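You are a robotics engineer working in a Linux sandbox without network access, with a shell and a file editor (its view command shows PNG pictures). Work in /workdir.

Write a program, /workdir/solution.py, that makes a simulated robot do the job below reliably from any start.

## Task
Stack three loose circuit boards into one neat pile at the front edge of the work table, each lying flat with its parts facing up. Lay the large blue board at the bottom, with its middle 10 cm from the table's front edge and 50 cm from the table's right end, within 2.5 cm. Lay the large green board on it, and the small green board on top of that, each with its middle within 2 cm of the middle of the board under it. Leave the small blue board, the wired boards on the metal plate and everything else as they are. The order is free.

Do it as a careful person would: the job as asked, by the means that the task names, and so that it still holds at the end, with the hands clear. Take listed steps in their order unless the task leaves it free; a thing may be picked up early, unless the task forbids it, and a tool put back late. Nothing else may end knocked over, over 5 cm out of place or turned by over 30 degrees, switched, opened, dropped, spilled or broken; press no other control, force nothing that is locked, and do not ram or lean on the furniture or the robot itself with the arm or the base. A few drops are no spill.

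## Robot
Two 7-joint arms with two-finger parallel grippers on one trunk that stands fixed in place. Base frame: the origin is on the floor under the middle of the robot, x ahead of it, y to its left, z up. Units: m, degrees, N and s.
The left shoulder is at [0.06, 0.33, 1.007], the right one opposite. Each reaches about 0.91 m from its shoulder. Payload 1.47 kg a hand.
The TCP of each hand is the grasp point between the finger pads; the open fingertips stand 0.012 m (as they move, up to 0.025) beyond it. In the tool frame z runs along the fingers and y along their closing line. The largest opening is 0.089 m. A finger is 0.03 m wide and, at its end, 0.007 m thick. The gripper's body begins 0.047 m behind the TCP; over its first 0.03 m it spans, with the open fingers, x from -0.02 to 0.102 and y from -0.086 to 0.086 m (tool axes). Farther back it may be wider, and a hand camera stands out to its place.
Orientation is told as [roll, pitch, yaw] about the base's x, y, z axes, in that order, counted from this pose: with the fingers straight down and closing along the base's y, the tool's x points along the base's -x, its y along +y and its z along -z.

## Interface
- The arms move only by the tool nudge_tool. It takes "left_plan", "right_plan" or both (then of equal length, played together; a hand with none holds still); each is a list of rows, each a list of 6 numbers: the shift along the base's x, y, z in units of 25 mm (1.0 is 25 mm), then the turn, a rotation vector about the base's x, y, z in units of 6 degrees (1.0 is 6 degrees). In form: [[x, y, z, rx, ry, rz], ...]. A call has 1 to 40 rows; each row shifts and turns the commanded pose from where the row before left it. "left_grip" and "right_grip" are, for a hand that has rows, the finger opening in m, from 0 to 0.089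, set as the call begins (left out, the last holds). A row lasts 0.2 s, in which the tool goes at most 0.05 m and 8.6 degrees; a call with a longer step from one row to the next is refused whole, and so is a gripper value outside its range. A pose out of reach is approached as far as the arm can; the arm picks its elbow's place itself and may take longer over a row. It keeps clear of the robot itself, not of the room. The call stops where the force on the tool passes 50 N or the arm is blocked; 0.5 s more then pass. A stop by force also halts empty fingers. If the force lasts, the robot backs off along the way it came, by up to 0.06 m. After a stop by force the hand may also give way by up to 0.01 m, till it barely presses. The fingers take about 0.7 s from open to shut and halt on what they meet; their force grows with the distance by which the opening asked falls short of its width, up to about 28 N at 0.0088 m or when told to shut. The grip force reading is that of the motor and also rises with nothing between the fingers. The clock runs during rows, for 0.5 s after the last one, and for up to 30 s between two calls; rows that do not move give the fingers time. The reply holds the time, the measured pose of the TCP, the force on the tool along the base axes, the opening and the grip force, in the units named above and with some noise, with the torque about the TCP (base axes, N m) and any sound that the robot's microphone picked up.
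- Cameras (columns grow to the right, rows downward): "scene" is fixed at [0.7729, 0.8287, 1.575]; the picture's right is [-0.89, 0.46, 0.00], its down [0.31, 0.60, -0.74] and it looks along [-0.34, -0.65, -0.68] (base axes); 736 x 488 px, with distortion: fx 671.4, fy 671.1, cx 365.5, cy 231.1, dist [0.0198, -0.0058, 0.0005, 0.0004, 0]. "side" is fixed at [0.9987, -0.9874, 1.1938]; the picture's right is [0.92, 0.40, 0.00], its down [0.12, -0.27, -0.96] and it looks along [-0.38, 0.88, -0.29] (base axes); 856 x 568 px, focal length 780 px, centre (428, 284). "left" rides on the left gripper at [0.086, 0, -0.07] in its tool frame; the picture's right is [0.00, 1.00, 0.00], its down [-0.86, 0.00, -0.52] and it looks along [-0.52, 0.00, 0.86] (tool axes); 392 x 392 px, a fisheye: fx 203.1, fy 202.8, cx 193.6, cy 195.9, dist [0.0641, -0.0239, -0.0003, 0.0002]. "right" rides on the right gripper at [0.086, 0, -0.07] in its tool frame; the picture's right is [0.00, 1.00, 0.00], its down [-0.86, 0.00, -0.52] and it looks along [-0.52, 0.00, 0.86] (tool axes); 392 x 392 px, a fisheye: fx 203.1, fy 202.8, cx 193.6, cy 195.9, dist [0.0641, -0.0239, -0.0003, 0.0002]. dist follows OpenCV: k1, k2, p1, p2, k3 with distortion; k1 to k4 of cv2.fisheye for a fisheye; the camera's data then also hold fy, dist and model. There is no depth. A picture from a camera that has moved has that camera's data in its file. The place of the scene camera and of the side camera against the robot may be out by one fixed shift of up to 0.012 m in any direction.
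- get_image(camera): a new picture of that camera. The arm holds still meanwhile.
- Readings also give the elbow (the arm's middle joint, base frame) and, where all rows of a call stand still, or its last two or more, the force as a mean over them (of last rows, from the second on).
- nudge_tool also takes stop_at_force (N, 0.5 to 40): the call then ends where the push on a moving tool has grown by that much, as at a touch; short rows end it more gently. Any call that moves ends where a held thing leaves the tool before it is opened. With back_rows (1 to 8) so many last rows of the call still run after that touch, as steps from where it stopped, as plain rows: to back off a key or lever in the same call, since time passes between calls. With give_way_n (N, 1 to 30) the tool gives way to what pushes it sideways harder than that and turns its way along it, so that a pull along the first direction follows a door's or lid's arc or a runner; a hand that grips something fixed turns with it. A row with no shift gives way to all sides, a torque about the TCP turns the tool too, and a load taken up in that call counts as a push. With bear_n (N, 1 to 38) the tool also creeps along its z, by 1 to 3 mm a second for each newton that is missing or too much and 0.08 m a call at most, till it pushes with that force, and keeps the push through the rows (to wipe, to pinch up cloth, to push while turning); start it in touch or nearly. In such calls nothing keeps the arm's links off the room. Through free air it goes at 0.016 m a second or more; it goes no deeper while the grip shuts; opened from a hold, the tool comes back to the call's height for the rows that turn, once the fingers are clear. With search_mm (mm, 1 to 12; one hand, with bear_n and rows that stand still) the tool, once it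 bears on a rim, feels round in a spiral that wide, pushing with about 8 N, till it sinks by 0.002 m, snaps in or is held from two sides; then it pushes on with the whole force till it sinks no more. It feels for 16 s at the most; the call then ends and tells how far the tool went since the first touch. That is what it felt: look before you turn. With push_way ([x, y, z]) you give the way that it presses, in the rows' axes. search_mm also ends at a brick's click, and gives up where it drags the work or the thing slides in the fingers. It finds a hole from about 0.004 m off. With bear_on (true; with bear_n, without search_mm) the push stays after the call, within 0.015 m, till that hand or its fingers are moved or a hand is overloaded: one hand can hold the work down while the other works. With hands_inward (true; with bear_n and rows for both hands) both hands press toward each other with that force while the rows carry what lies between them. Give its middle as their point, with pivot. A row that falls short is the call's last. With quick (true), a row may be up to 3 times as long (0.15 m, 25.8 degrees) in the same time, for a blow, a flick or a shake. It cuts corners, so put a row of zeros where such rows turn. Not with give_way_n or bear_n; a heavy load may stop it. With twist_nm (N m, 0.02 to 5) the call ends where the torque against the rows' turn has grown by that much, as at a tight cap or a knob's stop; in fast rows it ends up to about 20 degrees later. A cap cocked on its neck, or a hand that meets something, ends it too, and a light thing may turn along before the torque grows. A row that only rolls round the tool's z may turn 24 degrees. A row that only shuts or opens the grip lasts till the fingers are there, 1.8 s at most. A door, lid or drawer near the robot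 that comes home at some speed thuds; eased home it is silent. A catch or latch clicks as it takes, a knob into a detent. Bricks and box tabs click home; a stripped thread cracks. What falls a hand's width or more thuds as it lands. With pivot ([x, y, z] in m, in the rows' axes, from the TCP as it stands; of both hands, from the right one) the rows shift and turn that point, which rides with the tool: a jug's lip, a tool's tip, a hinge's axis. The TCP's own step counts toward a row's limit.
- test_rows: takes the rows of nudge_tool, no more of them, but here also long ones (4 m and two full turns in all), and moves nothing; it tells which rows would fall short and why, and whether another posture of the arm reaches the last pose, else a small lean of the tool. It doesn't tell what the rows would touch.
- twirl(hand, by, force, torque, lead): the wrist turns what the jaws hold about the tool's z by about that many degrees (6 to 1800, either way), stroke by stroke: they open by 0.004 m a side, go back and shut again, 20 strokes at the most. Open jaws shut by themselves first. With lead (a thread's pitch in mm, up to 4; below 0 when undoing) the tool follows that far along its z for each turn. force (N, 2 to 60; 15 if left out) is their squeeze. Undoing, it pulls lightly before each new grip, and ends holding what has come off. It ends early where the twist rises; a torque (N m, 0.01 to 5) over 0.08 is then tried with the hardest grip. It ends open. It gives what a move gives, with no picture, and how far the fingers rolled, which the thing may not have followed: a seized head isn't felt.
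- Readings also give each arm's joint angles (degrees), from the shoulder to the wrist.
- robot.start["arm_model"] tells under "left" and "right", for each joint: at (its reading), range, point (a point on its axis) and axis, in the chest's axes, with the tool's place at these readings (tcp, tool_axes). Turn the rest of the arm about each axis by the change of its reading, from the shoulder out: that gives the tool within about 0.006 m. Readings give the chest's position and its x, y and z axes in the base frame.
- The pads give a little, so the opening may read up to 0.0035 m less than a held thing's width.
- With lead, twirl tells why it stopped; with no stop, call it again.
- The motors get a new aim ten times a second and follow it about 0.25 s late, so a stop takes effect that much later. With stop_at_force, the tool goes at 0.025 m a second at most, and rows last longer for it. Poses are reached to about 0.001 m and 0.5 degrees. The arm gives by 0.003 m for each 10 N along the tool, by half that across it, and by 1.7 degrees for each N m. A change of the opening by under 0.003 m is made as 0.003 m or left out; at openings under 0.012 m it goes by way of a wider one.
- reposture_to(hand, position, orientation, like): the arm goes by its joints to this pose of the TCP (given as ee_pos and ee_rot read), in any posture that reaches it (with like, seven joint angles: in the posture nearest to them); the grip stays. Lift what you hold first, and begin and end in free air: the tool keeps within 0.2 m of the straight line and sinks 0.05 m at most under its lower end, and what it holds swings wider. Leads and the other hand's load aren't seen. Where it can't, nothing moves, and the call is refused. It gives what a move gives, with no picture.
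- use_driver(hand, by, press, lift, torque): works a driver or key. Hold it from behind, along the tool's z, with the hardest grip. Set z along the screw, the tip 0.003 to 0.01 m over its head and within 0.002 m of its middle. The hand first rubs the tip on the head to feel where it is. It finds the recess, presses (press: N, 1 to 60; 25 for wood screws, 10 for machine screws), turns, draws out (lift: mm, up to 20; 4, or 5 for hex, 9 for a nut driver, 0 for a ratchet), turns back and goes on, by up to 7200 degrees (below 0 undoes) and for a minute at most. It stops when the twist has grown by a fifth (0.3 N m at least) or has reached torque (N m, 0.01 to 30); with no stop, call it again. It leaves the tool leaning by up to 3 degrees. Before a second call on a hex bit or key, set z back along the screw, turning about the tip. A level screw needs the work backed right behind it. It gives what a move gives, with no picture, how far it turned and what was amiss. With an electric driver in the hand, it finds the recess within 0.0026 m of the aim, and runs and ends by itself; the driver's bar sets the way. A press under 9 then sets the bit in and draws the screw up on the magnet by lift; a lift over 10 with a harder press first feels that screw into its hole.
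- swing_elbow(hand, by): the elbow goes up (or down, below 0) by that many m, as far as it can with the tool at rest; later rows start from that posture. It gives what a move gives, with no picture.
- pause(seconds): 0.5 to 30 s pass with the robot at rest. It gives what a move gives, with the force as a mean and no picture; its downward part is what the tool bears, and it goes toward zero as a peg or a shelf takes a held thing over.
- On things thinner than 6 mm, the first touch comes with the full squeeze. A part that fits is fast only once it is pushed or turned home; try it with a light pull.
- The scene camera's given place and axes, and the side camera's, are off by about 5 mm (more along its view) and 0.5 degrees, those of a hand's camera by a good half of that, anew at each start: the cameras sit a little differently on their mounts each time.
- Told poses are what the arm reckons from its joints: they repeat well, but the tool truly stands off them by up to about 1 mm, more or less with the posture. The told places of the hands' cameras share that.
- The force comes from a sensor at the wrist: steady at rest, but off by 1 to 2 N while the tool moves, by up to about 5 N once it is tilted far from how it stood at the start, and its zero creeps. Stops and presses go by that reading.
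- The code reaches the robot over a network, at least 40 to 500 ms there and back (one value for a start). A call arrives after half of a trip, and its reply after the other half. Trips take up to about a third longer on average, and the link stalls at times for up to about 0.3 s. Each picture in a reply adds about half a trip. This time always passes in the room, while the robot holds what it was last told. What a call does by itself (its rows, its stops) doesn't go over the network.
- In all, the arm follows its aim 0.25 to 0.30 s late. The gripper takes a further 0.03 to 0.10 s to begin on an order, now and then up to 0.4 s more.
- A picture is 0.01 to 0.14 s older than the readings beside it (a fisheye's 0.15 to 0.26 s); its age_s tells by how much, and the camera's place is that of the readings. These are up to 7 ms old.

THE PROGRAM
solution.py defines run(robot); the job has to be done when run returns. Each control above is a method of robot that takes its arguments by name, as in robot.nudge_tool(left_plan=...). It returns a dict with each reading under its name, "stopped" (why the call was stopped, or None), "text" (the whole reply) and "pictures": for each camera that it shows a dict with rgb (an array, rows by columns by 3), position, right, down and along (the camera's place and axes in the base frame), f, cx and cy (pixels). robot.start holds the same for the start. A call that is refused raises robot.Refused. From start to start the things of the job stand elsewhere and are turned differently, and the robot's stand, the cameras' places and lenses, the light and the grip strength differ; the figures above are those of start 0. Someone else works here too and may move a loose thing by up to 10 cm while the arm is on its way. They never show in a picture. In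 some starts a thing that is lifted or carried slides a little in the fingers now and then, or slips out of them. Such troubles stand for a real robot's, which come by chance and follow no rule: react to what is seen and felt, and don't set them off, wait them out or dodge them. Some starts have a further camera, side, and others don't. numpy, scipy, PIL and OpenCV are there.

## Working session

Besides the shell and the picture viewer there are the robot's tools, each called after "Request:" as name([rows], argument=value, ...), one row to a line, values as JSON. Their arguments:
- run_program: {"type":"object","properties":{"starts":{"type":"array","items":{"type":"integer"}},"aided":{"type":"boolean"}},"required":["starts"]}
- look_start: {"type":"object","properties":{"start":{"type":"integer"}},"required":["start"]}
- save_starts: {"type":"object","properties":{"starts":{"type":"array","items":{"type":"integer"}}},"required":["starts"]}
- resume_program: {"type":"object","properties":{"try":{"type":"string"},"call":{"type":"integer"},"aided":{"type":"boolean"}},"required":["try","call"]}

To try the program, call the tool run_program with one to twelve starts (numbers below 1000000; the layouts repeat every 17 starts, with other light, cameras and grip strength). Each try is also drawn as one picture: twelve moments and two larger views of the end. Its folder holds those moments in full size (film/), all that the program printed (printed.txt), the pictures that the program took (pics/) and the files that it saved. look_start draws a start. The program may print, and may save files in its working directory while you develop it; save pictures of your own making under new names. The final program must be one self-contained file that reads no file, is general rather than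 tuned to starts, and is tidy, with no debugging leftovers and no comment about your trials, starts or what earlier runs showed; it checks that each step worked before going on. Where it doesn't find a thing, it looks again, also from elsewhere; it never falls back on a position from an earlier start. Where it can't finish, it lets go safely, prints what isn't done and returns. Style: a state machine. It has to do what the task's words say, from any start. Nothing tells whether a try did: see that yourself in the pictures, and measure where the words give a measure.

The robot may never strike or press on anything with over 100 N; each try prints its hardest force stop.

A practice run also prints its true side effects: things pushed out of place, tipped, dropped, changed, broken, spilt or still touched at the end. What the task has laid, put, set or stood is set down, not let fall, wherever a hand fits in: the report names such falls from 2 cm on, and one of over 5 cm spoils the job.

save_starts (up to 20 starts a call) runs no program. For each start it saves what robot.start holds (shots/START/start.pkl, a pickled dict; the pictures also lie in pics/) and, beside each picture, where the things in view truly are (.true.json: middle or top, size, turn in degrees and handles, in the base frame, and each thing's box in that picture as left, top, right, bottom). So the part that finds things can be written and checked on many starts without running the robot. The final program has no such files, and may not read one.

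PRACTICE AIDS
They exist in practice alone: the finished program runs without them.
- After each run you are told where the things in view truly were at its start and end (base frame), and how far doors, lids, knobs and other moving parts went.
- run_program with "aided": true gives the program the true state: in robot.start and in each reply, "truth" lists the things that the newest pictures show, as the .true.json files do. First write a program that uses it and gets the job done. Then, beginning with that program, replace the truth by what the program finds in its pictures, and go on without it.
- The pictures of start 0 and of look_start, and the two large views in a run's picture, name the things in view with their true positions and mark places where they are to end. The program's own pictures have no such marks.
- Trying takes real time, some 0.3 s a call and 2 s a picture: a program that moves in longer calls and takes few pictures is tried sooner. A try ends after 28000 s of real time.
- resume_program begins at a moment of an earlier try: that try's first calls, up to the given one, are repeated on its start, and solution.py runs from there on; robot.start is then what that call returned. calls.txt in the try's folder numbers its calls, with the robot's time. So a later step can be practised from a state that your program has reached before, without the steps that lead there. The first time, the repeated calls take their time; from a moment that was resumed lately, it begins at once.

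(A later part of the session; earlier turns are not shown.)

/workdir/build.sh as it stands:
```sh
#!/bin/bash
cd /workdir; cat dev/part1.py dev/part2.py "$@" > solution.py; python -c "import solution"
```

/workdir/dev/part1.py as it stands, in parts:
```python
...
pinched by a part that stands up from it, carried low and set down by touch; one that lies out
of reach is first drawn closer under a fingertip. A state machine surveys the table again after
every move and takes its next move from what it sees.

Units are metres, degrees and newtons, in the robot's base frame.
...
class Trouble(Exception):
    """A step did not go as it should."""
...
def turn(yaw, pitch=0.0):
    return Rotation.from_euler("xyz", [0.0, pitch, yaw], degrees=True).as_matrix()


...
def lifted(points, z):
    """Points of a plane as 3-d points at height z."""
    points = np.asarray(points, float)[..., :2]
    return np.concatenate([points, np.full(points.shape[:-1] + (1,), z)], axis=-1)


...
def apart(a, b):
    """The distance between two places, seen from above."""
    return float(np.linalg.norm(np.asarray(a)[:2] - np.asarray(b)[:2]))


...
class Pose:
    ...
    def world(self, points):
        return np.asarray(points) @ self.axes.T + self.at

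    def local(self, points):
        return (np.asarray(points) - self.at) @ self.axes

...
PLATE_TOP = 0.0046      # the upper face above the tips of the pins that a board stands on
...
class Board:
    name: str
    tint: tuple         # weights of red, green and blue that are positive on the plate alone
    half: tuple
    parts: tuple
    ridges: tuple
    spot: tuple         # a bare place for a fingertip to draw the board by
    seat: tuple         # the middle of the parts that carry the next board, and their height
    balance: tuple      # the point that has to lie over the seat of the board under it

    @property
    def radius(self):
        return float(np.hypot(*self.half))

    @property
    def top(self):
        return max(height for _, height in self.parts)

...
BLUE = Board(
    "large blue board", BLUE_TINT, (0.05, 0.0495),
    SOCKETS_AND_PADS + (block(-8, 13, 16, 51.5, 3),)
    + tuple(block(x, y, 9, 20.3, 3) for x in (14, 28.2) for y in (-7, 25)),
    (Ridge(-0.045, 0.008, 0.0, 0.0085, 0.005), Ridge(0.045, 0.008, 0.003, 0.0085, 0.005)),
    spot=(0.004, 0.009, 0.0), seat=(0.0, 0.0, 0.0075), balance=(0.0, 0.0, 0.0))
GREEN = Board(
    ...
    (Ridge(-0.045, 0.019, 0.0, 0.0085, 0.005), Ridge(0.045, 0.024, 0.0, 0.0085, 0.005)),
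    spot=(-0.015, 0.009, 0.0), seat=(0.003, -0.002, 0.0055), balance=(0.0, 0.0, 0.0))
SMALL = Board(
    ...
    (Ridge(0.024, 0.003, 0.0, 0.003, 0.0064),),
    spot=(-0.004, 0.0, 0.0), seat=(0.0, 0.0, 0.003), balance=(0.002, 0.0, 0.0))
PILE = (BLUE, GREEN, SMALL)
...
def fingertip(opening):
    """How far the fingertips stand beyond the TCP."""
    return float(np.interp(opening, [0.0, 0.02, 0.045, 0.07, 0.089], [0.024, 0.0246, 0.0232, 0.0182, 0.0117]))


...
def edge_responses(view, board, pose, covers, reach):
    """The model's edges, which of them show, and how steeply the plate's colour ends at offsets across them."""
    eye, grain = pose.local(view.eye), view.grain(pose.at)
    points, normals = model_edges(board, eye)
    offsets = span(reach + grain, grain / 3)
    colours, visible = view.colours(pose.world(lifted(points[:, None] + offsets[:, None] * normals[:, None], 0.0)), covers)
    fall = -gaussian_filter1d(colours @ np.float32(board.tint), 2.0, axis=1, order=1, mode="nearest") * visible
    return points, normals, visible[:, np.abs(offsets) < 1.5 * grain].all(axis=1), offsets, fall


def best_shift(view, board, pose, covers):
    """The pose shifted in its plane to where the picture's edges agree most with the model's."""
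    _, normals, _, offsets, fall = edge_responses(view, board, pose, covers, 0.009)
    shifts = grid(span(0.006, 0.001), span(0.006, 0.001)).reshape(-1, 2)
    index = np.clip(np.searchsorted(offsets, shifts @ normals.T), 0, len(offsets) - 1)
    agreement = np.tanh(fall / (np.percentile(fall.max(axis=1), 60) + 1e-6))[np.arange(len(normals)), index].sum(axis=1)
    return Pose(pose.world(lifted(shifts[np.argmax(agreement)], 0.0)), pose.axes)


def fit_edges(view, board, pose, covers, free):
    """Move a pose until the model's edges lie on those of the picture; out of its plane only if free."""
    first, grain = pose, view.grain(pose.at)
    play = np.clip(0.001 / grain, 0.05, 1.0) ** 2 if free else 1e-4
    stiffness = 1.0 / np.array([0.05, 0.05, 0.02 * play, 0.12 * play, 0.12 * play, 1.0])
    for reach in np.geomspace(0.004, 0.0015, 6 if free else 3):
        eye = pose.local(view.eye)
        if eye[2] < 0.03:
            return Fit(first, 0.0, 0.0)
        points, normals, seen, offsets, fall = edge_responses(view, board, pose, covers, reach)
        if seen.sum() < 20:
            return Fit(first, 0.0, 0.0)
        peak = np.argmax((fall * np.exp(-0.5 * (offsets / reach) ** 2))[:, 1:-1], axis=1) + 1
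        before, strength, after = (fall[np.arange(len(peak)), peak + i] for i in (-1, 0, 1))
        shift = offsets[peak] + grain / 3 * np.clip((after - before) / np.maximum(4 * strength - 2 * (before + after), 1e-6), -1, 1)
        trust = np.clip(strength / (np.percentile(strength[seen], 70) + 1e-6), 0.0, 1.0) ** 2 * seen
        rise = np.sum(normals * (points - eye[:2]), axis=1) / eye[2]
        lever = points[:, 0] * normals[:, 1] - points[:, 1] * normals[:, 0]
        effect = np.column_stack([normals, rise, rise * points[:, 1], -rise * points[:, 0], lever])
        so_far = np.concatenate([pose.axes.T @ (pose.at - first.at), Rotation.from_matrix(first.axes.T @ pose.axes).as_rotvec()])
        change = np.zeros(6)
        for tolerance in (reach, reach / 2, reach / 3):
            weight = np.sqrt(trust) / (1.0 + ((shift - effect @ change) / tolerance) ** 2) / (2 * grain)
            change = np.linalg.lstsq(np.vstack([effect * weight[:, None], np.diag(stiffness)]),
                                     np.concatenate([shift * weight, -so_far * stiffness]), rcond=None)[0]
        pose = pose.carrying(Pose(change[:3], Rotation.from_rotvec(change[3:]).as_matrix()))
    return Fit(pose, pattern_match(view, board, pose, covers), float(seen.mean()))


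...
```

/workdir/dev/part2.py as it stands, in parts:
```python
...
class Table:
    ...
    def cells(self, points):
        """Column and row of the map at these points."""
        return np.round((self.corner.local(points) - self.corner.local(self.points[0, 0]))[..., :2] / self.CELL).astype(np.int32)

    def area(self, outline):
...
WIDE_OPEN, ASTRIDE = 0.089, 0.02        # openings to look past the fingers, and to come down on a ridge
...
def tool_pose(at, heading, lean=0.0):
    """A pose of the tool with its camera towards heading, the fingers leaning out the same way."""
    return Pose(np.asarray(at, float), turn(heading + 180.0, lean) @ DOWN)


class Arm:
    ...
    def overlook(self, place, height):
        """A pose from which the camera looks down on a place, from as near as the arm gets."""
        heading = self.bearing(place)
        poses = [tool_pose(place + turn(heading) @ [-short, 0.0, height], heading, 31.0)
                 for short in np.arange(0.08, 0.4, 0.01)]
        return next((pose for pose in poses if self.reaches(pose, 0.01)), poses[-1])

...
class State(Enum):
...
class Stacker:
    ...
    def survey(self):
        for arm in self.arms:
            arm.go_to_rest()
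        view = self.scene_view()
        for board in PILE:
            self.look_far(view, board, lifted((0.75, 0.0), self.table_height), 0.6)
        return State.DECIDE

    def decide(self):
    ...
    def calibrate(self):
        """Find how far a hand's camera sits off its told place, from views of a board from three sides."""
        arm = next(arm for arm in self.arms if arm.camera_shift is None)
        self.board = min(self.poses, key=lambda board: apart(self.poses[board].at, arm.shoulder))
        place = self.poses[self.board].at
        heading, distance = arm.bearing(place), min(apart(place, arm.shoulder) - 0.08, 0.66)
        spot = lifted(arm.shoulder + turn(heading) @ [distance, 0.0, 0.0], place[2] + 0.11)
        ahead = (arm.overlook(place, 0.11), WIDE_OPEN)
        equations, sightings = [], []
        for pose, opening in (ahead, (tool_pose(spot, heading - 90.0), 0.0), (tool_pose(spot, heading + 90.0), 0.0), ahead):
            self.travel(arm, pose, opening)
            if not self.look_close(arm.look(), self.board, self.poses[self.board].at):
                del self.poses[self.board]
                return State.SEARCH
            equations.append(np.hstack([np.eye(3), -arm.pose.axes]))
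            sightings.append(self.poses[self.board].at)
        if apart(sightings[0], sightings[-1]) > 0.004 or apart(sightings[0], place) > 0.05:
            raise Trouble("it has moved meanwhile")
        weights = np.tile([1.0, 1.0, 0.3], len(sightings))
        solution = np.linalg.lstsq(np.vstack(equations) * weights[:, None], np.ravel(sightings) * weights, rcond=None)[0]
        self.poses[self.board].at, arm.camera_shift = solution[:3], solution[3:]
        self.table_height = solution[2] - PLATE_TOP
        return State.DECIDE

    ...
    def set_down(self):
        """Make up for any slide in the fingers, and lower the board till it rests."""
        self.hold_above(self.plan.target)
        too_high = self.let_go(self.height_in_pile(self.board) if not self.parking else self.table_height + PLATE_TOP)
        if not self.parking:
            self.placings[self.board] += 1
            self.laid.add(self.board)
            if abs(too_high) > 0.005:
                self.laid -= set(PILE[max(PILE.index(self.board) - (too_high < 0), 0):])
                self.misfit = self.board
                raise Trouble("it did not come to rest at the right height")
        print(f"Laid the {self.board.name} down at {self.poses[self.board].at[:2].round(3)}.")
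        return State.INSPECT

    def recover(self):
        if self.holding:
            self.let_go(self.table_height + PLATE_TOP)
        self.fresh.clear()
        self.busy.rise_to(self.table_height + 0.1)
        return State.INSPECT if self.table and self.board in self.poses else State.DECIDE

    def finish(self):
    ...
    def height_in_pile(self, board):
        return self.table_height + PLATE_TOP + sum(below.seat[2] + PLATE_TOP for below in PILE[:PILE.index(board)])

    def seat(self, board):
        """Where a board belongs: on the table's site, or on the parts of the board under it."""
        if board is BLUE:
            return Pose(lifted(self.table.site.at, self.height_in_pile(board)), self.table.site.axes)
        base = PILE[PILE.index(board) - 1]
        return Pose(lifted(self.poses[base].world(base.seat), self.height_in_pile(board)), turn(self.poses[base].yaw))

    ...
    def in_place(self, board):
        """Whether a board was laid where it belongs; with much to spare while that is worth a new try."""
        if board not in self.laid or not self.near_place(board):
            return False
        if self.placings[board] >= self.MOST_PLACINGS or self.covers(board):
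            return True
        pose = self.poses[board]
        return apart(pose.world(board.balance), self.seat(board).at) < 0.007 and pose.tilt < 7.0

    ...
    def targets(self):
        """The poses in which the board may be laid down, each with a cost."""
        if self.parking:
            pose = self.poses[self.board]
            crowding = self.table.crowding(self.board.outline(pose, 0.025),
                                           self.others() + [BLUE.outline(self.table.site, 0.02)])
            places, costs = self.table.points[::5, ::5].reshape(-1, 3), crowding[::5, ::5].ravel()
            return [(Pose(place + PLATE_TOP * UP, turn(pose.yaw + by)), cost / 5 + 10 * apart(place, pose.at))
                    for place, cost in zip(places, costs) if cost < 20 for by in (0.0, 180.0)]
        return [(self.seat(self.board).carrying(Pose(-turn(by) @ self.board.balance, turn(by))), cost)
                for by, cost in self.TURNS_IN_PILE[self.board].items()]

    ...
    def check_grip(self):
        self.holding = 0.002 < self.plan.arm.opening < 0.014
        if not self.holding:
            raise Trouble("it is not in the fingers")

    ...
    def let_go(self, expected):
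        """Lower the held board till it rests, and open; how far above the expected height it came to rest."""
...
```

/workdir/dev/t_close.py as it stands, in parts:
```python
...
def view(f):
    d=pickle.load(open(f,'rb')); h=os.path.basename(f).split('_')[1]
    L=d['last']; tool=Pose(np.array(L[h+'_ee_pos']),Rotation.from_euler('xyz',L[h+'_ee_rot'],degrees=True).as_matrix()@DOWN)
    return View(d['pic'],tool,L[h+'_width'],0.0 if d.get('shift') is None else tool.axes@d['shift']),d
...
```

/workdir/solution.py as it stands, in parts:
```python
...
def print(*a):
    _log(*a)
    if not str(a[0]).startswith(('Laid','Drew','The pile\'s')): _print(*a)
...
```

```bash
cd /workdir && python - <<'E'
def edit(p,pairs):
    s=open(p).read()
    for a,b in pairs:
        assert s.count(a)==1,(a,s.count(a)); s=s.replace(a,b)
    open(p,'w').write(s)
edit('dev/part1.py',[
("    balance: tuple      # the point that has to lie over the seat of the board under it\n",""),
("seat=(0.0, 0.0, 0.0075), balance=(0.0, 0.0, 0.0))","seat=(0.0, 0.0, 0.0075))"),
("seat=(0.003, -0.002, 0.0055), balance=(0.0, 0.0, 0.0))","seat=(0.003, -0.0025, 0.0055))"),
("seat=(0.0, 0.0, 0.003), balance=(0.002, 0.0, 0.0))","seat=(0.0, 0.0, 0.003))"),
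("""    colours, visible = view.colours(pose.world(lifted(points[:, None] + offsets[:, None] * normals[:, None], 0.0)), covers)
""","""    samples = lifted(points[:, None] + offsets[:, None] * normals[:, None], 0.0)
    colours, visible = view.colours(pose.world(samples), covers)
"""),
("""    agreement = np.tanh(fall / (np.percentile(fall.max(axis=1), 60) + 1e-6))[np.arange(len(normals)), index].sum(axis=1)
""","""    votes = np.tanh(fall / (np.percentile(fall.max(axis=1), 60) + 1e-6))
    agreement = votes[np.arange(len(normals)), index].sum(axis=1)
"""),
("""        shift = offsets[peak] + grain / 3 * np.clip((after - before) / np.maximum(4 * strength - 2 * (before + after), 1e-6), -1, 1)
""","""        bend = np.maximum(4 * strength - 2 * (before + after), 1e-6)
        shift = offsets[peak] + grain / 3 * np.clip((after - before) / bend, -1, 1)
"""),
("""        so_far = np.concatenate([pose.axes.T @ (pose.at - first.at), Rotation.from_matrix(first.axes.T @ pose.axes).as_rotvec()])
""","""        so_far = np.concatenate([pose.axes.T @ (pose.at - first.at),
                                 Rotation.from_matrix(first.axes.T @ pose.axes).as_rotvec()])
"""),
])
edit('dev/part2.py',[
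("""        return np.round((self.corner.local(points) - self.corner.local(self.points[0, 0]))[..., :2] / self.CELL).astype(np.int32)
""","""        offsets = self.corner.local(points) - self.corner.local(self.points[0, 0])
        return np.round(offsets[..., :2] / self.CELL).astype(np.int32)
"""),
("""        ahead = (arm.overlook(place, 0.11), WIDE_OPEN)
        equations, sightings = [], []
        for pose, opening in (ahead, (tool_pose(spot, heading - 90.0), 0.0), (tool_pose(spot, heading + 90.0), 0.0), ahead):
""","""        ahead = [(arm.overlook(place, 0.11), WIDE_OPEN)]
        sideways = [(tool_pose(spot, heading + by), 0.0) for by in (-90.0, 90.0)]
        equations, sightings = [], []
        for pose, opening in ahead + sideways + ahead:
"""),
("""        solution = np.linalg.lstsq(np.vstack(equations) * weights[:, None], np.ravel(sightings) * weights, rcond=None)[0]
""","""        solution = np.linalg.pinv(np.vstack(equations) * weights[:, None]) @ (np.ravel(sightings) * weights)
"""),
("apart(pose.world(board.balance), self.seat(board).at) < 0.007","apart(pose.at, self.seat(board).at) < 0.007"),
("Pose(-turn(by) @ self.board.balance, turn(by))","Pose(np.zeros(3), turn(by))"),
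("""        too_high = self.let_go(self.height_in_pile(self.board) if not self.parking else self.table_height + PLATE_TOP)
""","""        too_high = self.let_go(self.table_height + PLATE_TOP if self.parking else self.height_in_pile(self.board))
"""),
])
E
./build.sh; awk 'length>120 {print FILENAME": "FNR": "length}' solution.py; python -m pyflakes solution.py 2>&1 | head; sed -n '/^class State/,/# ---- seeing/p' solution.py
```

```text
python3.13: No module named pyflakes
class State(Enum):
    SURVEY = auto()
    DECIDE = auto()
    SEARCH = auto()
    CALIBRATE = auto()
    MEASURE_TABLE = auto()
    CHECK_SITE = auto()
    INSPECT = auto()
    DRAW = auto()
    PICK = auto()
    CARRY = auto()
    SET_DOWN = auto()
    RECOVER = auto()
    FINISH = auto()


@dataclass
class Plan:
    """How to take a board and where to lay it."""
    arm: Arm
    ridge: Ridge
    side: float         # the tool's turn against the board
    hold: Pose          # the tool in the board's frame
    target: Pose


class Stacker:
    MOST_STEPS = 240
    MOST_TROUBLES = 30
    MOST_PLACINGS = 3
    TURNS_IN_PILE = {                       # against what lies under the board, each with a cost
        BLUE: {0.0: 0.0, 180.0: 0.0, 90.0: 3.0, 270.0: 3.0},
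        GREEN: {0.0: 0.0, 180.0: 0.5, 90.0: 5.0, 270.0: 5.0},
        SMALL: {0.0: 0.3, 180.0: 0.3, 90.0: 0.0, 270.0: 0.0}}

    def __init__(self, robot):
        self.robot = robot
        self.arms = [Arm(robot, "left"), Arm(robot, "right")]
        self.busy = self.arms[0]            # the arm that may be away from its rest
        self.table = None
        self.table_height = USUAL_TABLE_HEIGHT
        self.poses = {}                     # where each board was last seen
        self.fresh = set()                  # boards seen from close by since anything was touched
        self.laid = set()                   # boards that were set down on the pile and met it at the right height
        self.lifted = []                    # the boards in the order in which they were last lifted
        self.board = BLUE                   # the board being worked on
        self.parking = False                # whether that board only has to get out of the way
        self.plan = None
        self.holding = False
        self.misfit = None                  # a board of the pile that seems to lie on something unknown
        self.pile_searched = False          # whether the pile was taken apart for a missing board
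        self.lost_at = None                 # where a board should have been when the hand last missed it
        self.placings = Counter()           # by board
        self.failures = Counter()           # by arm, ridge and side
        self.troubles = 0

    def run(self):
        state = State.SURVEY
        for _ in range(self.MOST_STEPS):
            if state is State.FINISH:
                break
            try:
                state = getattr(self, state.name.lower())()
            except (Trouble, self.robot.Refused) as trouble:
                print(f"{state.name}, {self.board.name}: {trouble}")
                self.troubles += 1
                if state in (State.PICK, State.CARRY, State.SET_DOWN):
                    self.failures[self.plan.arm, self.plan.ridge, self.plan.side] += 1
                state = State.RECOVER if self.troubles <= self.MOST_TROUBLES else State.FINISH
        self.finish()

    # ---- states

    def survey(self):
        for arm in self.arms:
            arm.go_to_rest()
        view = self.scene_view()
        for board in PILE:
            self.look_far(view, board, lifted((0.75, 0.0), self.table_height), 0.6)
        return State.DECIDE

    def decide(self):
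        if not self.poses:
            return State.SEARCH
        if any(arm.camera_shift is None for arm in self.arms):
            return State.CALIBRATE
        if self.table is None:
            return State.MEASURE_TABLE
        if self.misfit and not self.on_site(self.misfit):
            return State.CHECK_SITE
        due = next((board for board in PILE if not self.in_place(board)), None)
        if due is None:
            self.board = SMALL
            return State.FINISH if SMALL in self.fresh else State.INSPECT
        self.board, self.parking = self.first_to_move(due)
        if self.board not in self.poses:
            return State.SEARCH
        if self.board not in self.fresh:
            return State.INSPECT
        self.plan = self.plan_move(self.poses[self.board], self.targets())
        if self.plan:
            return State.PICK
        if self.parking or not self.near_place(self.board):
            return State.DRAW
        self.laid.add(self.board)
        self.placings[self.board] = self.MOST_PLACINGS
        return State.DECIDE

    def search(self):
        """Look for the board from one place after another, and last under the pile."""
        for distance, aside, arm in product((0.68, 0.9), (-0.2, 0.05), self.arms):
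            place = lifted(arm.shoulder + [distance, arm.sign * aside, 0.0], self.table_height)
            self.travel(arm, arm.overlook(place, 0.22), WIDE_OPEN)
            if self.look_far(arm.look(), self.board, place, 0.35):
                return State.DECIDE
        self.move_to_rest()
        if self.look_far(self.scene_view(), self.board, lifted((0.75, 0.0), self.table_height), 0.6):
            return State.DECIDE
        if self.laid and not self.pile_searched:
            self.laid, self.misfit, self.pile_searched = set(), BLUE, True
            return State.DECIDE
        print(f"The {self.board.name} is nowhere to be seen.")
        return State.FINISH

    def calibrate(self):
        """Find how far a hand's camera sits off its told place, from views of a board from three sides."""
        arm = next(arm for arm in self.arms if arm.camera_shift is None)
        self.board = min(self.poses, key=lambda board: apart(self.poses[board].at, arm.shoulder))
        place = self.poses[self.board].at
        heading, distance = arm.bearing(place), min(apart(place, arm.shoulder) - 0.08, 0.66)
        spot = lifted(arm.shoulder + turn(heading) @ [distance, 0.0, 0.0], place[2] + 0.11)
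        ahead = [(arm.overlook(place, 0.11), WIDE_OPEN)]
        sideways = [(tool_pose(spot, heading + by), 0.0) for by in (-90.0, 90.0)]
        equations, sightings = [], []
        for pose, opening in ahead + sideways + ahead:
            self.travel(arm, pose, opening)
            if not self.look_close(arm.look(), self.board, self.poses[self.board].at):
                del self.poses[self.board]
                return State.SEARCH
            equations.append(np.hstack([np.eye(3), -arm.pose.axes]))
            sightings.append(self.poses[self.board].at)
        if apart(sightings[0], sightings[-1]) > 0.004 or apart(sightings[0], place) > 0.05:
            raise Trouble("it has moved meanwhile")
        weights = np.tile([1.0, 1.0, 0.3], len(sightings))
        solution = np.linalg.pinv(np.vstack(equations) * weights[:, None]) @ (np.ravel(sightings) * weights)
        self.poses[self.board].at, arm.camera_shift = solution[:3], solution[3:]
        self.table_height = solution[2] - PLATE_TOP
        return State.DECIDE

    def measure_table(self):
        """Find the front edge and the right end, each in two views from above the table."""
        left, right = self.arms
        views = []
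        for arm, x, y in ((left, 0.6, 0.25), (right, 0.6, -0.3), (right, 0.62, -0.45),
                          (right, 0.68, -0.38), (right, 0.52, -0.55), (right, 0.52, -0.15)):
            self.travel(arm, tool_pose((x, y, self.table_height + 0.2), 0.0, 12.0), WIDE_OPEN)
            views.append(arm.look())
            front = find_edge(views, Pose(lifted((0.55, 0.0), self.table_height), np.eye(3)), 0.3, 0.5)
            end = front and find_edge(views, front.carrying(Pose(np.array([0.12, -0.5, 0.0]), turn(90.0))), 0.35, 0.11)
            if end:
                self.table = Table(Pose(front.world([0.0, front.local(end.at)[1], 0.0]), front.axes))
                for view in views:
                    self.table.note_bare(view, [])
                print(f"The pile's place is at {self.table.site.at[:2].round(3)}.")
                return State.CHECK_SITE
        print("The table's front edge and right end are nowhere to be seen.")
        return State.FINISH

    def check_site(self):
        """See from close by which boards lie at the pile's place."""
        place = self.table.site.at
        arm = self.nearest_arm(place)
        self.travel(arm, arm.overlook(place, 0.13), WIDE_OPEN)
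        view = arm.look()
        for board in PILE:
            self.look_close(view, board, place)
        self.table.note_bare(view, [])
        self.misfit = None
        return State.DECIDE

    def inspect(self):
        """Look at the board, and at the others around it, from close by."""
        for height, aside in ((0.11, 0.0), (0.13, 0.05), (0.13, -0.05)):
            place = self.poses[self.board].at + [0.0, aside, 0.0]
            arm = self.nearest_arm(place)
            self.travel(arm, arm.overlook(place, height), WIDE_OPEN)
            view = arm.look()
            if self.look_close(view, self.board, self.poses[self.board].at):
                self.fresh.add(self.board)
                if apart(self.poses[self.board].at, place) > 0.06:
                    self.fresh.remove(self.board)
                self.look_around(view)
                return State.DECIDE
        del self.poses[self.board]
        return State.SEARCH

    def draw(self):
        """Slide the board under a fingertip to where it can be picked up."""
        arm = self.nearest_arm(self.poses[self.board].at)
        spot = self.drawing_spot(arm)
        touch = arm.fingertip_on(self.poses[self.board].world(spot))
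        route = self.drawing_route(arm)
        self.fresh.clear()
        self.travel(arm, touch.raised(0.06), 0.0)
        arm.move(touch.raised(0.02), touch=6.0)
        unloaded = arm.force
        if not arm.feel_down_to(touch.at[2] - 0.012, 3.0):
            raise Trouble("the fingertip found nothing")
        self.follow(arm)
        if apart(self.poses[self.board].world(spot), arm.pose.world(SHUT_TIP)) > 0.012:
            raise Trouble("it is no longer under the fingertip")
        start = arm.pose.at
        went_freely = arm.drag(np.diff(route, axis=0), unloaded)
        self.poses[self.board].at += lifted(arm.pose.at - start, 0.0)
        if not went_freely:
            raise Trouble("it has met something")
        print(f"Drew the {self.board.name} by {apart(arm.pose.at, start):.2f} m.")
        return State.INSPECT

    def pick(self):
        """Come down astride the ridge till the fingertips touch, and pinch it."""
        arm, ridge = self.plan.arm, self.plan.ridge
        self.fresh.clear()
        self.travel(arm, self.grasp_pose().raised(0.05), ASTRIDE)
        self.follow(arm)
        grasp = self.grasp_pose()
        arm.move(grasp.raised(0.018))
        if not arm.feel_down_to(grasp.at[2] - 0.012, 2.5):
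            raise Trouble("the fingertips found nothing")
        self.follow(arm)
        along, across, _ = arm.pose.local(self.grasp_pose().at)
        if abs(along) > 0.008 or abs(across) > (ASTRIDE - ridge.width) / 2:
            raise Trouble("its ridge is not between the fingers")
        ground = arm.pose.at[2] - self.plan.hold.at[2] - PLATE_TOP
        arm.shift(ridge.hover * UP)
        arm.grip(0.0)
        self.laid.discard(self.board)
        self.check_grip()
        propped = bool(self.lifted) and ground > self.table_height + 0.0035
        if not (propped or any(self.lies_on(self.board, other) for other in PILE)):
            self.table_height = ground
        self.lifted = [board for board in self.lifted if board is not self.board] + [self.board]
        return State.CARRY

    def carry(self):
        """Lift the board just clear of the others and bring it over its place, turning it last."""
        arm, start = self.plan.arm, self.poses[self.board]
        self.note_hold()
        self.carry_to(start)
        tool, release = arm.pose, self.plan.target.carrying(self.plan.hold)
        distance = apart(tool.at, release.at)
        if distance > 0.17:
            halt = release.at + 0.14 / distance * (tool.at - release.at)
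            swung = Pose(halt, turn(arm.bearing(halt) - arm.bearing(tool.at)) @ tool.axes)
            self.carry_to(swung.carrying(self.plan.hold.inverse()))
        view = self.carry_to(self.plan.target)
        if not self.parking:
            self.look_around(view)
            if not all(self.in_place(board) for board in PILE[:PILE.index(self.board)]):
                print(f"The pile has moved; putting the {self.board.name} back.")
                self.plan.target, self.parking = start, True
                self.carry_to(self.plan.target)
        return State.SET_DOWN

    def set_down(self):
        """Make up for any slide in the fingers, and lower the board till it rests."""
        self.hold_above(self.plan.target)
        too_high = self.let_go(self.table_height + PLATE_TOP if self.parking else self.height_in_pile(self.board))
        if not self.parking:
            self.placings[self.board] += 1
            self.laid.add(self.board)
            if abs(too_high) > 0.005:
                self.laid -= set(PILE[max(PILE.index(self.board) - (too_high < 0), 0):])
                self.misfit = self.board
                raise Trouble("it did not come to rest at the right height")
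        print(f"Laid the {self.board.name} down at {self.poses[self.board].at[:2].round(3)}.")
        return State.INSPECT

    def recover(self):
        if self.holding:
            self.let_go(self.table_height + PLATE_TOP)
        self.fresh.clear()
        self.busy.rise_to(self.table_height + 0.1)
        return State.INSPECT if self.table and self.board in self.poses else State.DECIDE

    def finish(self):
        try:
            if self.holding:
                self.let_go(self.table_height + PLATE_TOP)
            self.move_to_rest()
        except (Trouble, self.robot.Refused) as trouble:
            print(f"The hands could not go back to rest: {trouble}")
        undone = [board.name for board in PILE if not (board in self.laid and self.near_place(board))]
        print(f"Not in place: {', '.join(undone)}." if undone else "The three boards are stacked.")

    # ---- seeing
```

```bash
cd /workdir && python - <<'E'
def edit(p,pairs):
    s=open(p).read()
    for a,b in pairs:
        assert s.count(a)==1,(a,s.count(a)); s=s.replace(a,b)
    open(p,'w').write(s)
edit('dev/part2.py',[
('''    def survey(self):
''','''    def survey(self):
        """Take the hands out of the way and find the boards roughly in the scene camera's picture."""
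'''),
('''    def decide(self):
''','''    def decide(self):
        """Choose the next step from what is known of the cameras, the table and the boards."""
'''),
('''            return State.DRAW
        self.laid.add(self.board)
''','''            return State.DRAW
        # It cannot be picked up again, but it lies as near to its place as the job asks.
        self.laid.add(self.board)
'''),
('''                self.fresh.add(self.board)
                if apart(self.poses[self.board].at, place) > 0.06:
                    self.fresh.remove(self.board)
''','''                if apart(self.poses[self.board].at, place) < 0.06:
                    self.fresh.add(self.board)
'''),
('''            self.placings[self.board] += 1
            self.laid.add(self.board)
            if abs(too_high) > 0.005:
                self.laid -= set(PILE[max(PILE.index(self.board) - (too_high < 0), 0):])
                self.misfit = self.board
                raise Trouble("it did not come to rest at the right height")
''','''            self.placings[self.board] += 1
            if too_high < -0.005 and self.board is not BLUE:
                self.laid.discard(PILE[PILE.index(self.board) - 1])
            if abs(too_high) > 0.005:
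                self.misfit = self.board
                raise Trouble("it did not come to rest at the right height")
            self.laid.add(self.board)
'''),
('''    def recover(self):
''','''    def recover(self):
        """Set down what is held, back off and look again."""
'''),
('''    def finish(self):
''','''    def finish(self):
        """Let go, take the hands clear and tell what is not done."""
'''),
('''        self.laid.discard(self.board)
        self.check_grip()
''','''        self.laid -= set(PILE[PILE.index(self.board):])
        self.check_grip()
'''),
])
edit('dev/part1.py',[
('''of reach is first drawn closer under a fingertip. A state machine surveys the table again after
every move and takes its next move from what it sees.
''','''of reach is first drawn closer under a fingertip. A state machine looks again after every move
and chooses the next one from what it sees.
'''),
])
E
./build.sh; grep -nE 'open\(|pickle|truth|debug|start [0-9]' solution.py; wc -l solution.py; python - <<'E'
import ast,re
s=open('/workdir/solution.py').read(); t=ast.parse(s)
names=[n.name for n in ast.walk(t) if isinstance(n,(ast.FunctionDef,ast.ClassDef))]+[a.asname or a.name for n in ast.walk(t) if isinstance(n,(ast.Import,ast.ImportFrom)) for a in n.names]+re.findall(r'^([A-Z_]+) =',s,re.M)+re.findall(r'self\.(\w+) =',s)
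print('used once:',sorted({n for n in names if len(re.findall(r'\b'+n+r'\b',s))<2}))
E
```

```text
1244 solution.py
used once: ['calibrate', 'check_site', 'decide', 'inspect', 'measure_table', 'recover', 'search', 'set_down', 'survey']
```

Request:
run_program(starts=[204,205,206,207,208,209,210,211,212,213,214,215], aided=false)

```text
start 204: the program ran to its end; ended at 257 s after 139 calls; force stops 0; side effects: none; picture: runs/019_start204/film.png
truly, at the start (base frame, m): video board middle [0.716, 0.29, 0.767], turned 121.0 degrees; work table middle [0.994, 0.4, 0.38], turned -90.0 degrees; sound board middle [0.722, -0.168, 0.767], turned -107.0 degrees; serial board middle [0.8, -0.02, 0.764], turned -80.0 degrees; flux brush middle [0.818, -0.16, 0.766], turned -90.0 degrees; dead logic chip middle [0.847, -0.29, 0.768], turned -89.0 degrees; scrap tray middle [0.845, -0.29, 0.77], turned -90.0 degrees; dead logic chip middle [0.849, -0.31, 0.768], turned -83.0 degrees; glass dish middle [0.86, -0.39, 0.772], turned -90.0 degrees; adapter board middle [0.93, -0.33, 0.765], turned -82.0 degrees
truly, at the end (base frame, m): video board middle [0.648, 0.049, 0.767], turned -1.0 degrees; work table middle [0.994, 0.4, 0.38], turned -90.0 degrees; sound board middle [0.649, 0.048, 0.779], turned 0.0 degrees; serial board middle [0.651, 0.048, 0.786], turned -91.0 degrees
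The pile's place is at [0.648 0.05 ].
Laid the large blue board down at [0.648 0.05 ].
PICK, large green board: it is no longer where it was
Laid the large green board down at [0.649 0.05 ].
Drew the small green board by 0.09 m.
Drew the small green board by 0.02 m.
Laid the small green board down at [0.652 0.048].
The three boards are stacked.

start 205: the program ran to its end; ended at 315 s after 187 calls; force stops 0; side effects: none; picture: runs/019_start205/film.png
truly, at the start (base frame, m): video board middle [0.756, 0.256, 0.767], turned -87.0 degrees; work table middle [1.044, 0.35, 0.38], turned -90.0 degrees; sound board middle [0.718, -0.24, 0.767], turned 96.0 degrees; serial board middle [0.85, -0.07, 0.764], turned -80.0 degrees
truly, at the end (base frame, m): video board middle [0.7, -0.003, 0.767], turned 0.0 degrees; work table middle [1.044, 0.35, 0.38], turned -90.0 degrees; sound board middle [0.701, -0.002, 0.779], turned 1.0 degrees; serial board middle [0.707, -0.004, 0.786], turned 180.0 degrees
The pile's place is at [0.7 0. ].
PICK, large blue board: it is no longer where it was
Laid the large blue board down at [ 0.7 -0. ].
CARRY, large green board: it is not in the fingers
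Laid the large green board down at [ 0.701 -0.002].
Drew the small green board by 0.13 m.
Drew the small green board by 0.01 m.
CARRY, small green board: it is not in the fingers
CARRY, small green board: it is not in the fingers
Laid the small green board down at [ 0.705 -0.004].
The three boards are stacked.

start 206: the program ran to its end; ended at 328 s after 173 calls; force stops 0; side effects: none; picture: runs/019_start206/film.png
truly, at the start (base frame, m): video board middle [0.734, 0.193, 0.767], turned -150.0 degrees; work table middle [1.044, 0.3, 0.38], turned -90.0 degrees; sound board middle [0.78, -0.267, 0.767], turned -17.0 degrees; serial board middle [0.865, -0.059, 0.764], turned 78.0 degrees; flux brush middle [0.868, -0.26, 0.766], turned -90.0 degrees; scrap tray middle [0.895, -0.39, 0.77], turned -90.0 degrees; dead logic chip middle [0.897, -0.39, 0.768], turned -89.0 degrees; dead logic chip middle [0.899, -0.41, 0.768], turned -83.0 degrees
truly, at the end (base frame, m): video board middle [0.704, -0.052, 0.767], turned 180.0 degrees; work table middle [1.044, 0.3, 0.38], turned -90.0 degrees; sound board middle [0.703, -0.052, 0.779], turned 0.0 degrees; serial board middle [0.706, -0.053, 0.786], turned 90.0 degrees
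truly, parts that move: voltage dial turns from 0 (shut) to 270 (open) degrees: 0 at the start, 0 to 0 on the way, 0 at the end
The pile's place is at [ 0.702 -0.054].
Drew the large blue board by 0.02 m.
Drew the large blue board by 0.01 m.
CARRY, large blue board: it is not in the fingers
Laid the large blue board down at [ 0.702 -0.053].
Laid the large green board down at [ 0.704 -0.052].
Drew the small green board by 0.18 m.
Laid the small green board down at [ 0.707 -0.054].
The three boards are stacked.

start 207: the program ran to its end; ended at 234 s after 131 calls; force stops 0; side effects: none; picture: runs/019_start207/film.png
truly, at the start (base frame, m): video board middle [0.677, 0.135, 0.767], turned 72.0 degrees; work table middle [0.944, 0.3, 0.38], turned -90.0 degrees; sound board middle [0.688, -0.308, 0.767], turned 93.0 degrees; serial board middle [0.788, -0.127, 0.764], turned 158.0 degrees; debug probe middle [0.778, 0.046, 0.764], turned -90.0 degrees; flux brush middle [0.768, -0.26, 0.766], turned -90.0 degrees
truly, at the end (base frame, m): video board middle [0.6, -0.052, 0.767], turned 0.0 degrees; work table middle [0.944, 0.3, 0.38], turned -90.0 degrees; sound board middle [0.602, -0.052, 0.779], turned 0.0 degrees; serial board middle [0.606, -0.054, 0.786], turned -179.0 degrees; flux brush middle [0.768, -0.26, 0.766], turned -90.0 degrees; dead logic chip middle [0.795, -0.37, 0.768], turned -95.0 degrees; scrap tray middle [0.795, -0.39, 0.77], turned -90.0 degrees; dead logic chip middle [0.797, -0.39, 0.768], turned -89.0 degrees; dead logic chip middle [0.799, -0.41, 0.768], turned -83.0 degrees; glass dish middle [0.81, -0.49, 0.772], turned -90.0 degrees
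The pile's place is at [ 0.6   -0.052].
PICK, large blue board: it is no longer where it was
CARRY, large blue board: it is not in the fingers
Laid the large blue board down at [ 0.6   -0.052].
Laid the large green board down at [ 0.601 -0.053].
Drew the small green board by 0.03 m.
Laid the small green board down at [ 0.604 -0.054].
The three boards are stacked.

start 208: the program ran to its end; ended at 218 s after 112 calls; force stops 0; side effects: none; picture: runs/019_start208/film.png
truly, at the start (base frame, m): video board middle [0.668, 0.185, 0.767], turned -113.0 degrees; work table middle [0.944, 0.3, 0.38], turned -90.0 degrees; sound board middle [0.659, -0.303, 0.767], turned 7.0 degrees; serial board middle [0.75, -0.101, 0.764], turned 72.0 degrees; debug probe middle [0.778, 0.046, 0.764], turned -90.0 degrees; flux brush middle [0.768, -0.26, 0.766], turned -90.0 degrees; orange jumper wire middle [0.859, 0.2, 0.849]; cream debug wire middle [0.836, 0.131, 0.782]; green debug wire middle [0.84, 0.128, 0.785]; blue debug wire middle [0.839, 0.13, 0.78]; purple debug wire middle [0.842, 0.127, 0.778]; long white jumper wire middle [0.877, 0.231, 0.864]; pink jumper wire middle [0.879, 0.227, 0.859]; black jumper cap middle [0.896, 0.19, 0.888], turned -90.0 degrees; black jumper cap middle [0.896, 0.205, 0.888], turned -90.0 degrees; dead logic chip middle [0.795, -0.37, 0.768], turned -95.0 degrees
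truly, at the end (base frame, m): video board middle [0.6, -0.051, 0.767], turned 180.0 degrees; work table middle [0.944, 0.3, 0.38], turned -90.0 degrees; sound board middle [0.601, -0.051, 0.779], turned 0.0 degrees; serial board middle [0.603, -0.053, 0.786], turned 90.0 degrees; flux brush middle [0.768, -0.26, 0.766], turned -90.0 degrees; dead logic chip middle [0.795, -0.37, 0.768], turned -95.0 degrees; scrap tray middle [0.795, -0.39, 0.77], turned -90.0 degrees; dead logic chip middle [0.797, -0.39, 0.768], turned -89.0 degrees; dead logic chip middle [0.799, -0.41, 0.768], turned -83.0 degrees; glass dish middle [0.81, -0.49, 0.772], turned -90.0 degrees
The pile's place is at [ 0.6   -0.052].
Laid the large blue board down at [ 0.6   -0.053].
Laid the large green board down at [ 0.602 -0.051].
Drew the small green board by 0.04 m.
Laid the small green board down at [ 0.604 -0.054].
The three boards are stacked.

start 209: the program ran to its end; ended at 227 s after 128 calls; force stops 0; side effects: none; picture: runs/019_start209/film.png
truly, at the start (base frame, m): video board middle [0.715, 0.148, 0.767], turned -60.0 degrees; work table middle [0.994, 0.3, 0.38], turned -90.0 degrees; sound board middle [0.673, -0.326, 0.767], turned -58.0 degrees; serial board middle [0.811, -0.11, 0.764], turned -109.0 degrees; orange jumper wire middle [0.909, 0.2, 0.849]; debug probe middle [0.828, 0.046, 0.764], turned -90.0 degrees; long white jumper wire middle [0.927, 0.231, 0.864]; cream debug wire middle [0.886, 0.131, 0.782]; pink jumper wire middle [0.929, 0.227, 0.859]; green debug wire middle [0.89, 0.128, 0.785]; blue debug wire middle [0.889, 0.13, 0.78]; purple debug wire middle [0.892, 0.127, 0.778]; small logic chip middle [0.954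, 0.192, 0.886], turned -90.0 degrees; flux brush middle [0.818, -0.26, 0.766], turned -90.0 degrees; yellow jumper wire middle [0.991, 0.25, 0.942]; red jumper wire middle [0.994, 0.194, 0.916]
truly, at the end (base frame, m): video board middle [0.651, -0.053, 0.767], turned 0.0 degrees; work table middle [0.994, 0.3, 0.38], turned -90.0 degrees; sound board middle [0.652, -0.052, 0.779], turned 0.0 degrees; serial board middle [0.654, -0.055, 0.786], turned -90.0 degrees
The pile's place is at [ 0.65  -0.052].
Laid the large blue board down at [ 0.65  -0.053].
Laid the large green board down at [ 0.652 -0.054].
Drew the small green board by 0.07 m.
Drew the small green board by 0.02 m.
Laid the small green board down at [ 0.655 -0.056].
The three boards are stacked.

start 210: the program ran to its end; ended at 308 s after 137 calls; force stops 0; side effects: none; picture: runs/019_start210/film.png
truly, at the start (base frame, m): video board middle [0.748, 0.203, 0.767], turned 163.0 degrees; work table middle [0.994, 0.35, 0.38], turned -90.0 degrees; sound board middle [0.726, -0.301, 0.767], turned 51.0 degrees; serial board middle [0.806, -0.062, 0.764], turned -129.0 degrees; flux brush middle [0.818, -0.21, 0.766], turned -90.0 degrees; dead logic chip middle [0.845, -0.32, 0.768], turned -95.0 degrees
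truly, at the end (base frame, m): video board middle [0.65, -0.001, 0.767], turned -180.0 degrees; work table middle [0.994, 0.35, 0.38], turned -90.0 degrees; sound board middle [0.648, 0.0, 0.779], turned 2.0 degrees; serial board middle [0.65, -0.002, 0.786], turned -86.0 degrees
The pile's place is at [0.65 0.  ].
Laid the large blue board down at [0.65 0.  ].
PICK, large green board: it is no longer where it was
CARRY, large green board: it is not in the fingers
Laid the large green board down at [ 0.65  -0.001].
Drew the small green board by 0.08 m.
Laid the small green board down at [ 0.653 -0.002].
The three boards are stacked.

start 211: the program ran to its end; ended at 230 s after 134 calls; force stops 0; side effects: none; picture: runs/019_start211/film.png
truly, at the start (base frame, m): video board middle [0.636, 0.182, 0.767], turned 44.0 degrees; work table middle [0.944, 0.3, 0.38], turned -90.0 degrees; sound board middle [0.649, -0.293, 0.767], turned -48.0 degrees; serial board middle [0.751, -0.04, 0.764], turned 35.0 degrees; lamp shade middle [0.814, 0.682, 1.209], turned to 0.0 degrees (shut 0.0, open 40.0)
truly, at the end (base frame, m): video board middle [0.599, -0.051, 0.767], turned 0.0 degrees; work table middle [0.944, 0.3, 0.38], turned -90.0 degrees; sound board middle [0.599, -0.051, 0.779], turned 1.0 degrees; serial board middle [0.602, -0.053, 0.786], turned 91.0 degrees; flux brush middle [0.768, -0.26, 0.766], turned -90.0 degrees; dead logic chip middle [0.795, -0.37, 0.768], turned -95.0 degrees; scrap tray middle [0.795, -0.39, 0.77], turned -90.0 degrees; dead logic chip middle [0.797, -0.39, 0.768], turned -89.0 degrees; dead logic chip middle [0.799, -0.41, 0.768], turned -83.0 degrees; glass dish middle [0.81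, -0.49, 0.772], turned -90.0 degrees
truly, parts that move: lamp shade turns from 0 (shut) to 40 (open) degrees: 0 at the start, 0 to 0 on the way, 0 at the end
The pile's place is at [ 0.598 -0.052].
PICK, large blue board: it is no longer where it was
Laid the large blue board down at [ 0.599 -0.052].
Laid the large green board down at [ 0.598 -0.052].
Drew the small green board by 0.11 m.
Laid the small green board down at [ 0.6   -0.054].
The three boards are stacked.

start 212: the program ran to its end; ended at 332 s after 155 calls; force stops 0; side effects: none; picture: runs/019_start212/film.png
truly, at the start (base frame, m): video board middle [0.683, 0.219, 0.767], turned -31.0 degrees; work table middle [0.994, 0.35, 0.38], turned -90.0 degrees; sound board middle [0.684, -0.215, 0.767], turned 125.0 degrees; serial board middle [0.819, -0.044, 0.764], turned 103.0 degrees; debug probe middle [0.828, 0.096, 0.764], turned -90.0 degrees; orange jumper wire middle [0.909, 0.25, 0.849]; cream debug wire middle [0.886, 0.181, 0.782]; green debug wire middle [0.89, 0.178, 0.785]; blue debug wire middle [0.889, 0.18, 0.78]; purple debug wire middle [0.892, 0.177, 0.778]; flux brush middle [0.818, -0.21, 0.766], turned -90.0 degrees; long white jumper wire middle [0.927, 0.281, 0.864]; pink jumper wire middle [0.929, 0.277, 0.859]; small logic chip middle [0.954, 0.242, 0.886], turned -90.0 degrees; purple wire middle [0.932, 0.283, 0.802]; dead logic chip middle [0.845, -0.32, 0.768], turned -95.0 degrees
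truly, at the end (base frame, m): video board middle [0.649, 0.0, 0.767], turned 1.0 degrees; work table middle [0.994, 0.35, 0.38], turned -90.0 degrees; sound board middle [0.651, 0.0, 0.779], turned -179.0 degrees; serial board middle [0.648, 0.003, 0.786], turned 91.0 degrees
The pile's place is at [0.65 0.  ].
PICK, large blue board: it is no longer where it was
CARRY, large blue board: it is not in the fingers
Laid the large blue board down at [ 0.65 -0.  ].
Laid the large green board down at [ 0.651 -0.   ].
Drew the small green board by 0.12 m.
Drew the small green board by 0.01 m.
Laid the small green board down at [0.649 0.003].
The three boards are stacked.

start 213: the program ran to its end; ended at 272 s after 157 calls; force stops 0; side effects: none; picture: runs/019_start213/film.png
truly, at the start (base frame, m): video board middle [0.689, 0.232, 0.767], turned 86.0 degrees; work table middle [0.994, 0.35, 0.38], turned -90.0 degrees; sound board middle [0.669, -0.264, 0.767], turned 99.0 degrees; serial board middle [0.8, -0.07, 0.764], turned -80.0 degrees; flux brush middle [0.818, -0.21, 0.766], turned -90.0 degrees; dead logic chip middle [0.845, -0.32, 0.768], turned -95.0 degrees; scrap tray middle [0.845, -0.34, 0.77], turned -90.0 degrees; dead logic chip middle [0.847, -0.34, 0.768], turned -89.0 degrees; dead logic chip middle [0.849, -0.36, 0.768], turned -83.0 degrees
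truly, at the end (base frame, m): video board middle [0.649, 0.0, 0.767], turned 0.0 degrees; work table middle [0.994, 0.35, 0.38], turned -90.0 degrees; sound board middle [0.649, 0.001, 0.779], turned 180.0 degrees; serial board middle [0.646, 0.002, 0.786], turned -90.0 degrees
The pile's place is at [0.65 0.  ].
Laid the large blue board down at [0.65  0.001].
CARRY, large green board: it is not in the fingers
PICK, large green board: it is no longer where it was
Laid the large green board down at [0.65  0.001].
Drew the small green board by 0.09 m.
CARRY, small green board: it is not in the fingers
Laid the small green board down at [0.646 0.003].
The three boards are stacked.

start 214: the program ran to its end; ended at 285 s after 138 calls; force stops 0; side effects: none; picture: runs/019_start214/film.png
truly, at the start (base frame, m): video board middle [0.719, 0.242, 0.767], turned 147.0 degrees; work table middle [0.994, 0.4, 0.38], turned -90.0 degrees; sound board middle [0.666, -0.173, 0.767], turned 167.0 degrees; serial board middle [0.8, -0.02, 0.764], turned -80.0 degrees
truly, at the end (base frame, m): video board middle [0.652, 0.049, 0.767], turned 0.0 degrees; work table middle [0.994, 0.4, 0.38], turned -90.0 degrees; sound board middle [0.651, 0.048, 0.779], turned -180.0 degrees; serial board middle [0.649, 0.049, 0.786], turned -90.0 degrees
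The pile's place is at [0.65 0.05].
PICK, large blue board: it is no longer where it was
Laid the large blue board down at [0.65 0.05].
Laid the large green board down at [0.651 0.049].
Drew the small green board by 0.10 m.
Drew the small green board by 0.01 m.
Laid the small green board down at [0.649 0.051].
The three boards are stacked.

start 215: the program ran to its end; ended at 235 s after 133 calls; force stops 0; side effects: none; picture: runs/019_start215/film.png
truly, at the start (base frame, m): video board middle [0.726, 0.264, 0.767], turned -35.0 degrees; work table middle [0.994, 0.4, 0.38], turned -90.0 degrees; sound board middle [0.715, -0.24, 0.767], turned 26.0 degrees; serial board middle [0.8, -0.02, 0.764], turned -80.0 degrees; flux brush middle [0.818, -0.16, 0.766], turned -90.0 degrees; dead logic chip middle [0.845, -0.27, 0.768], turned -95.0 degrees; dead logic chip middle [0.847, -0.29, 0.768], turned -89.0 degrees; scrap tray middle [0.845, -0.29, 0.77], turned -90.0 degrees; dead logic chip middle [0.849, -0.31, 0.768], turned -83.0 degrees; glass dish middle [0.86, -0.39, 0.772], turned -90.0 degrees; adapter board middle [0.93, -0.33, 0.765], turned -82.0 degrees; lamp shade middle [0.864, 0.782, 1.209], turned to 0.0 degrees (shut 0.0, open 40.0)
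truly, at the end (base frame, m): video board middle [0.65, 0.049, 0.767], turned 1.0 degrees; work table middle [0.994, 0.4, 0.38], turned -90.0 degrees; sound board middle [0.653, 0.047, 0.779], turned 1.0 degrees; serial board middle [0.653, 0.048, 0.786], turned -88.0 degrees
truly, parts that move: lamp shade turns from 0 (shut) to 40 (open) degrees: 0 at the start, 0 to 0 on the way, 0 at the end
The pile's place is at [0.65  0.052].
Laid the large blue board down at [0.651 0.052].
Laid the large green board down at [0.652 0.048].
Drew the small green board by 0.10 m.
Drew the small green board by 0.01 m.
Laid the small green board down at [0.657 0.047].
The three boards are stacked.
```

```bash
cd /workdir && python - <<'E'
import cv2,glob,numpy as np
ims=[]
for s in range(204,216):
    fs=sorted(glob.glob(f'runs/019_start{s}/pics/*.png')); im=cv2.imread(fs[-1])
    im=cv2.resize(im[90:290,96:296],(320,320),interpolation=cv2.INTER_CUBIC); cv2.putText(im,str(s),(5,20),0,0.7,(255,255,255),2); ims.append(im)
cv2.imwrite('pics/ends.png',np.vstack([np.hstack(ims[i:i+4]) for i in (0,4,8)]))
E
```

```text
(no output)
```

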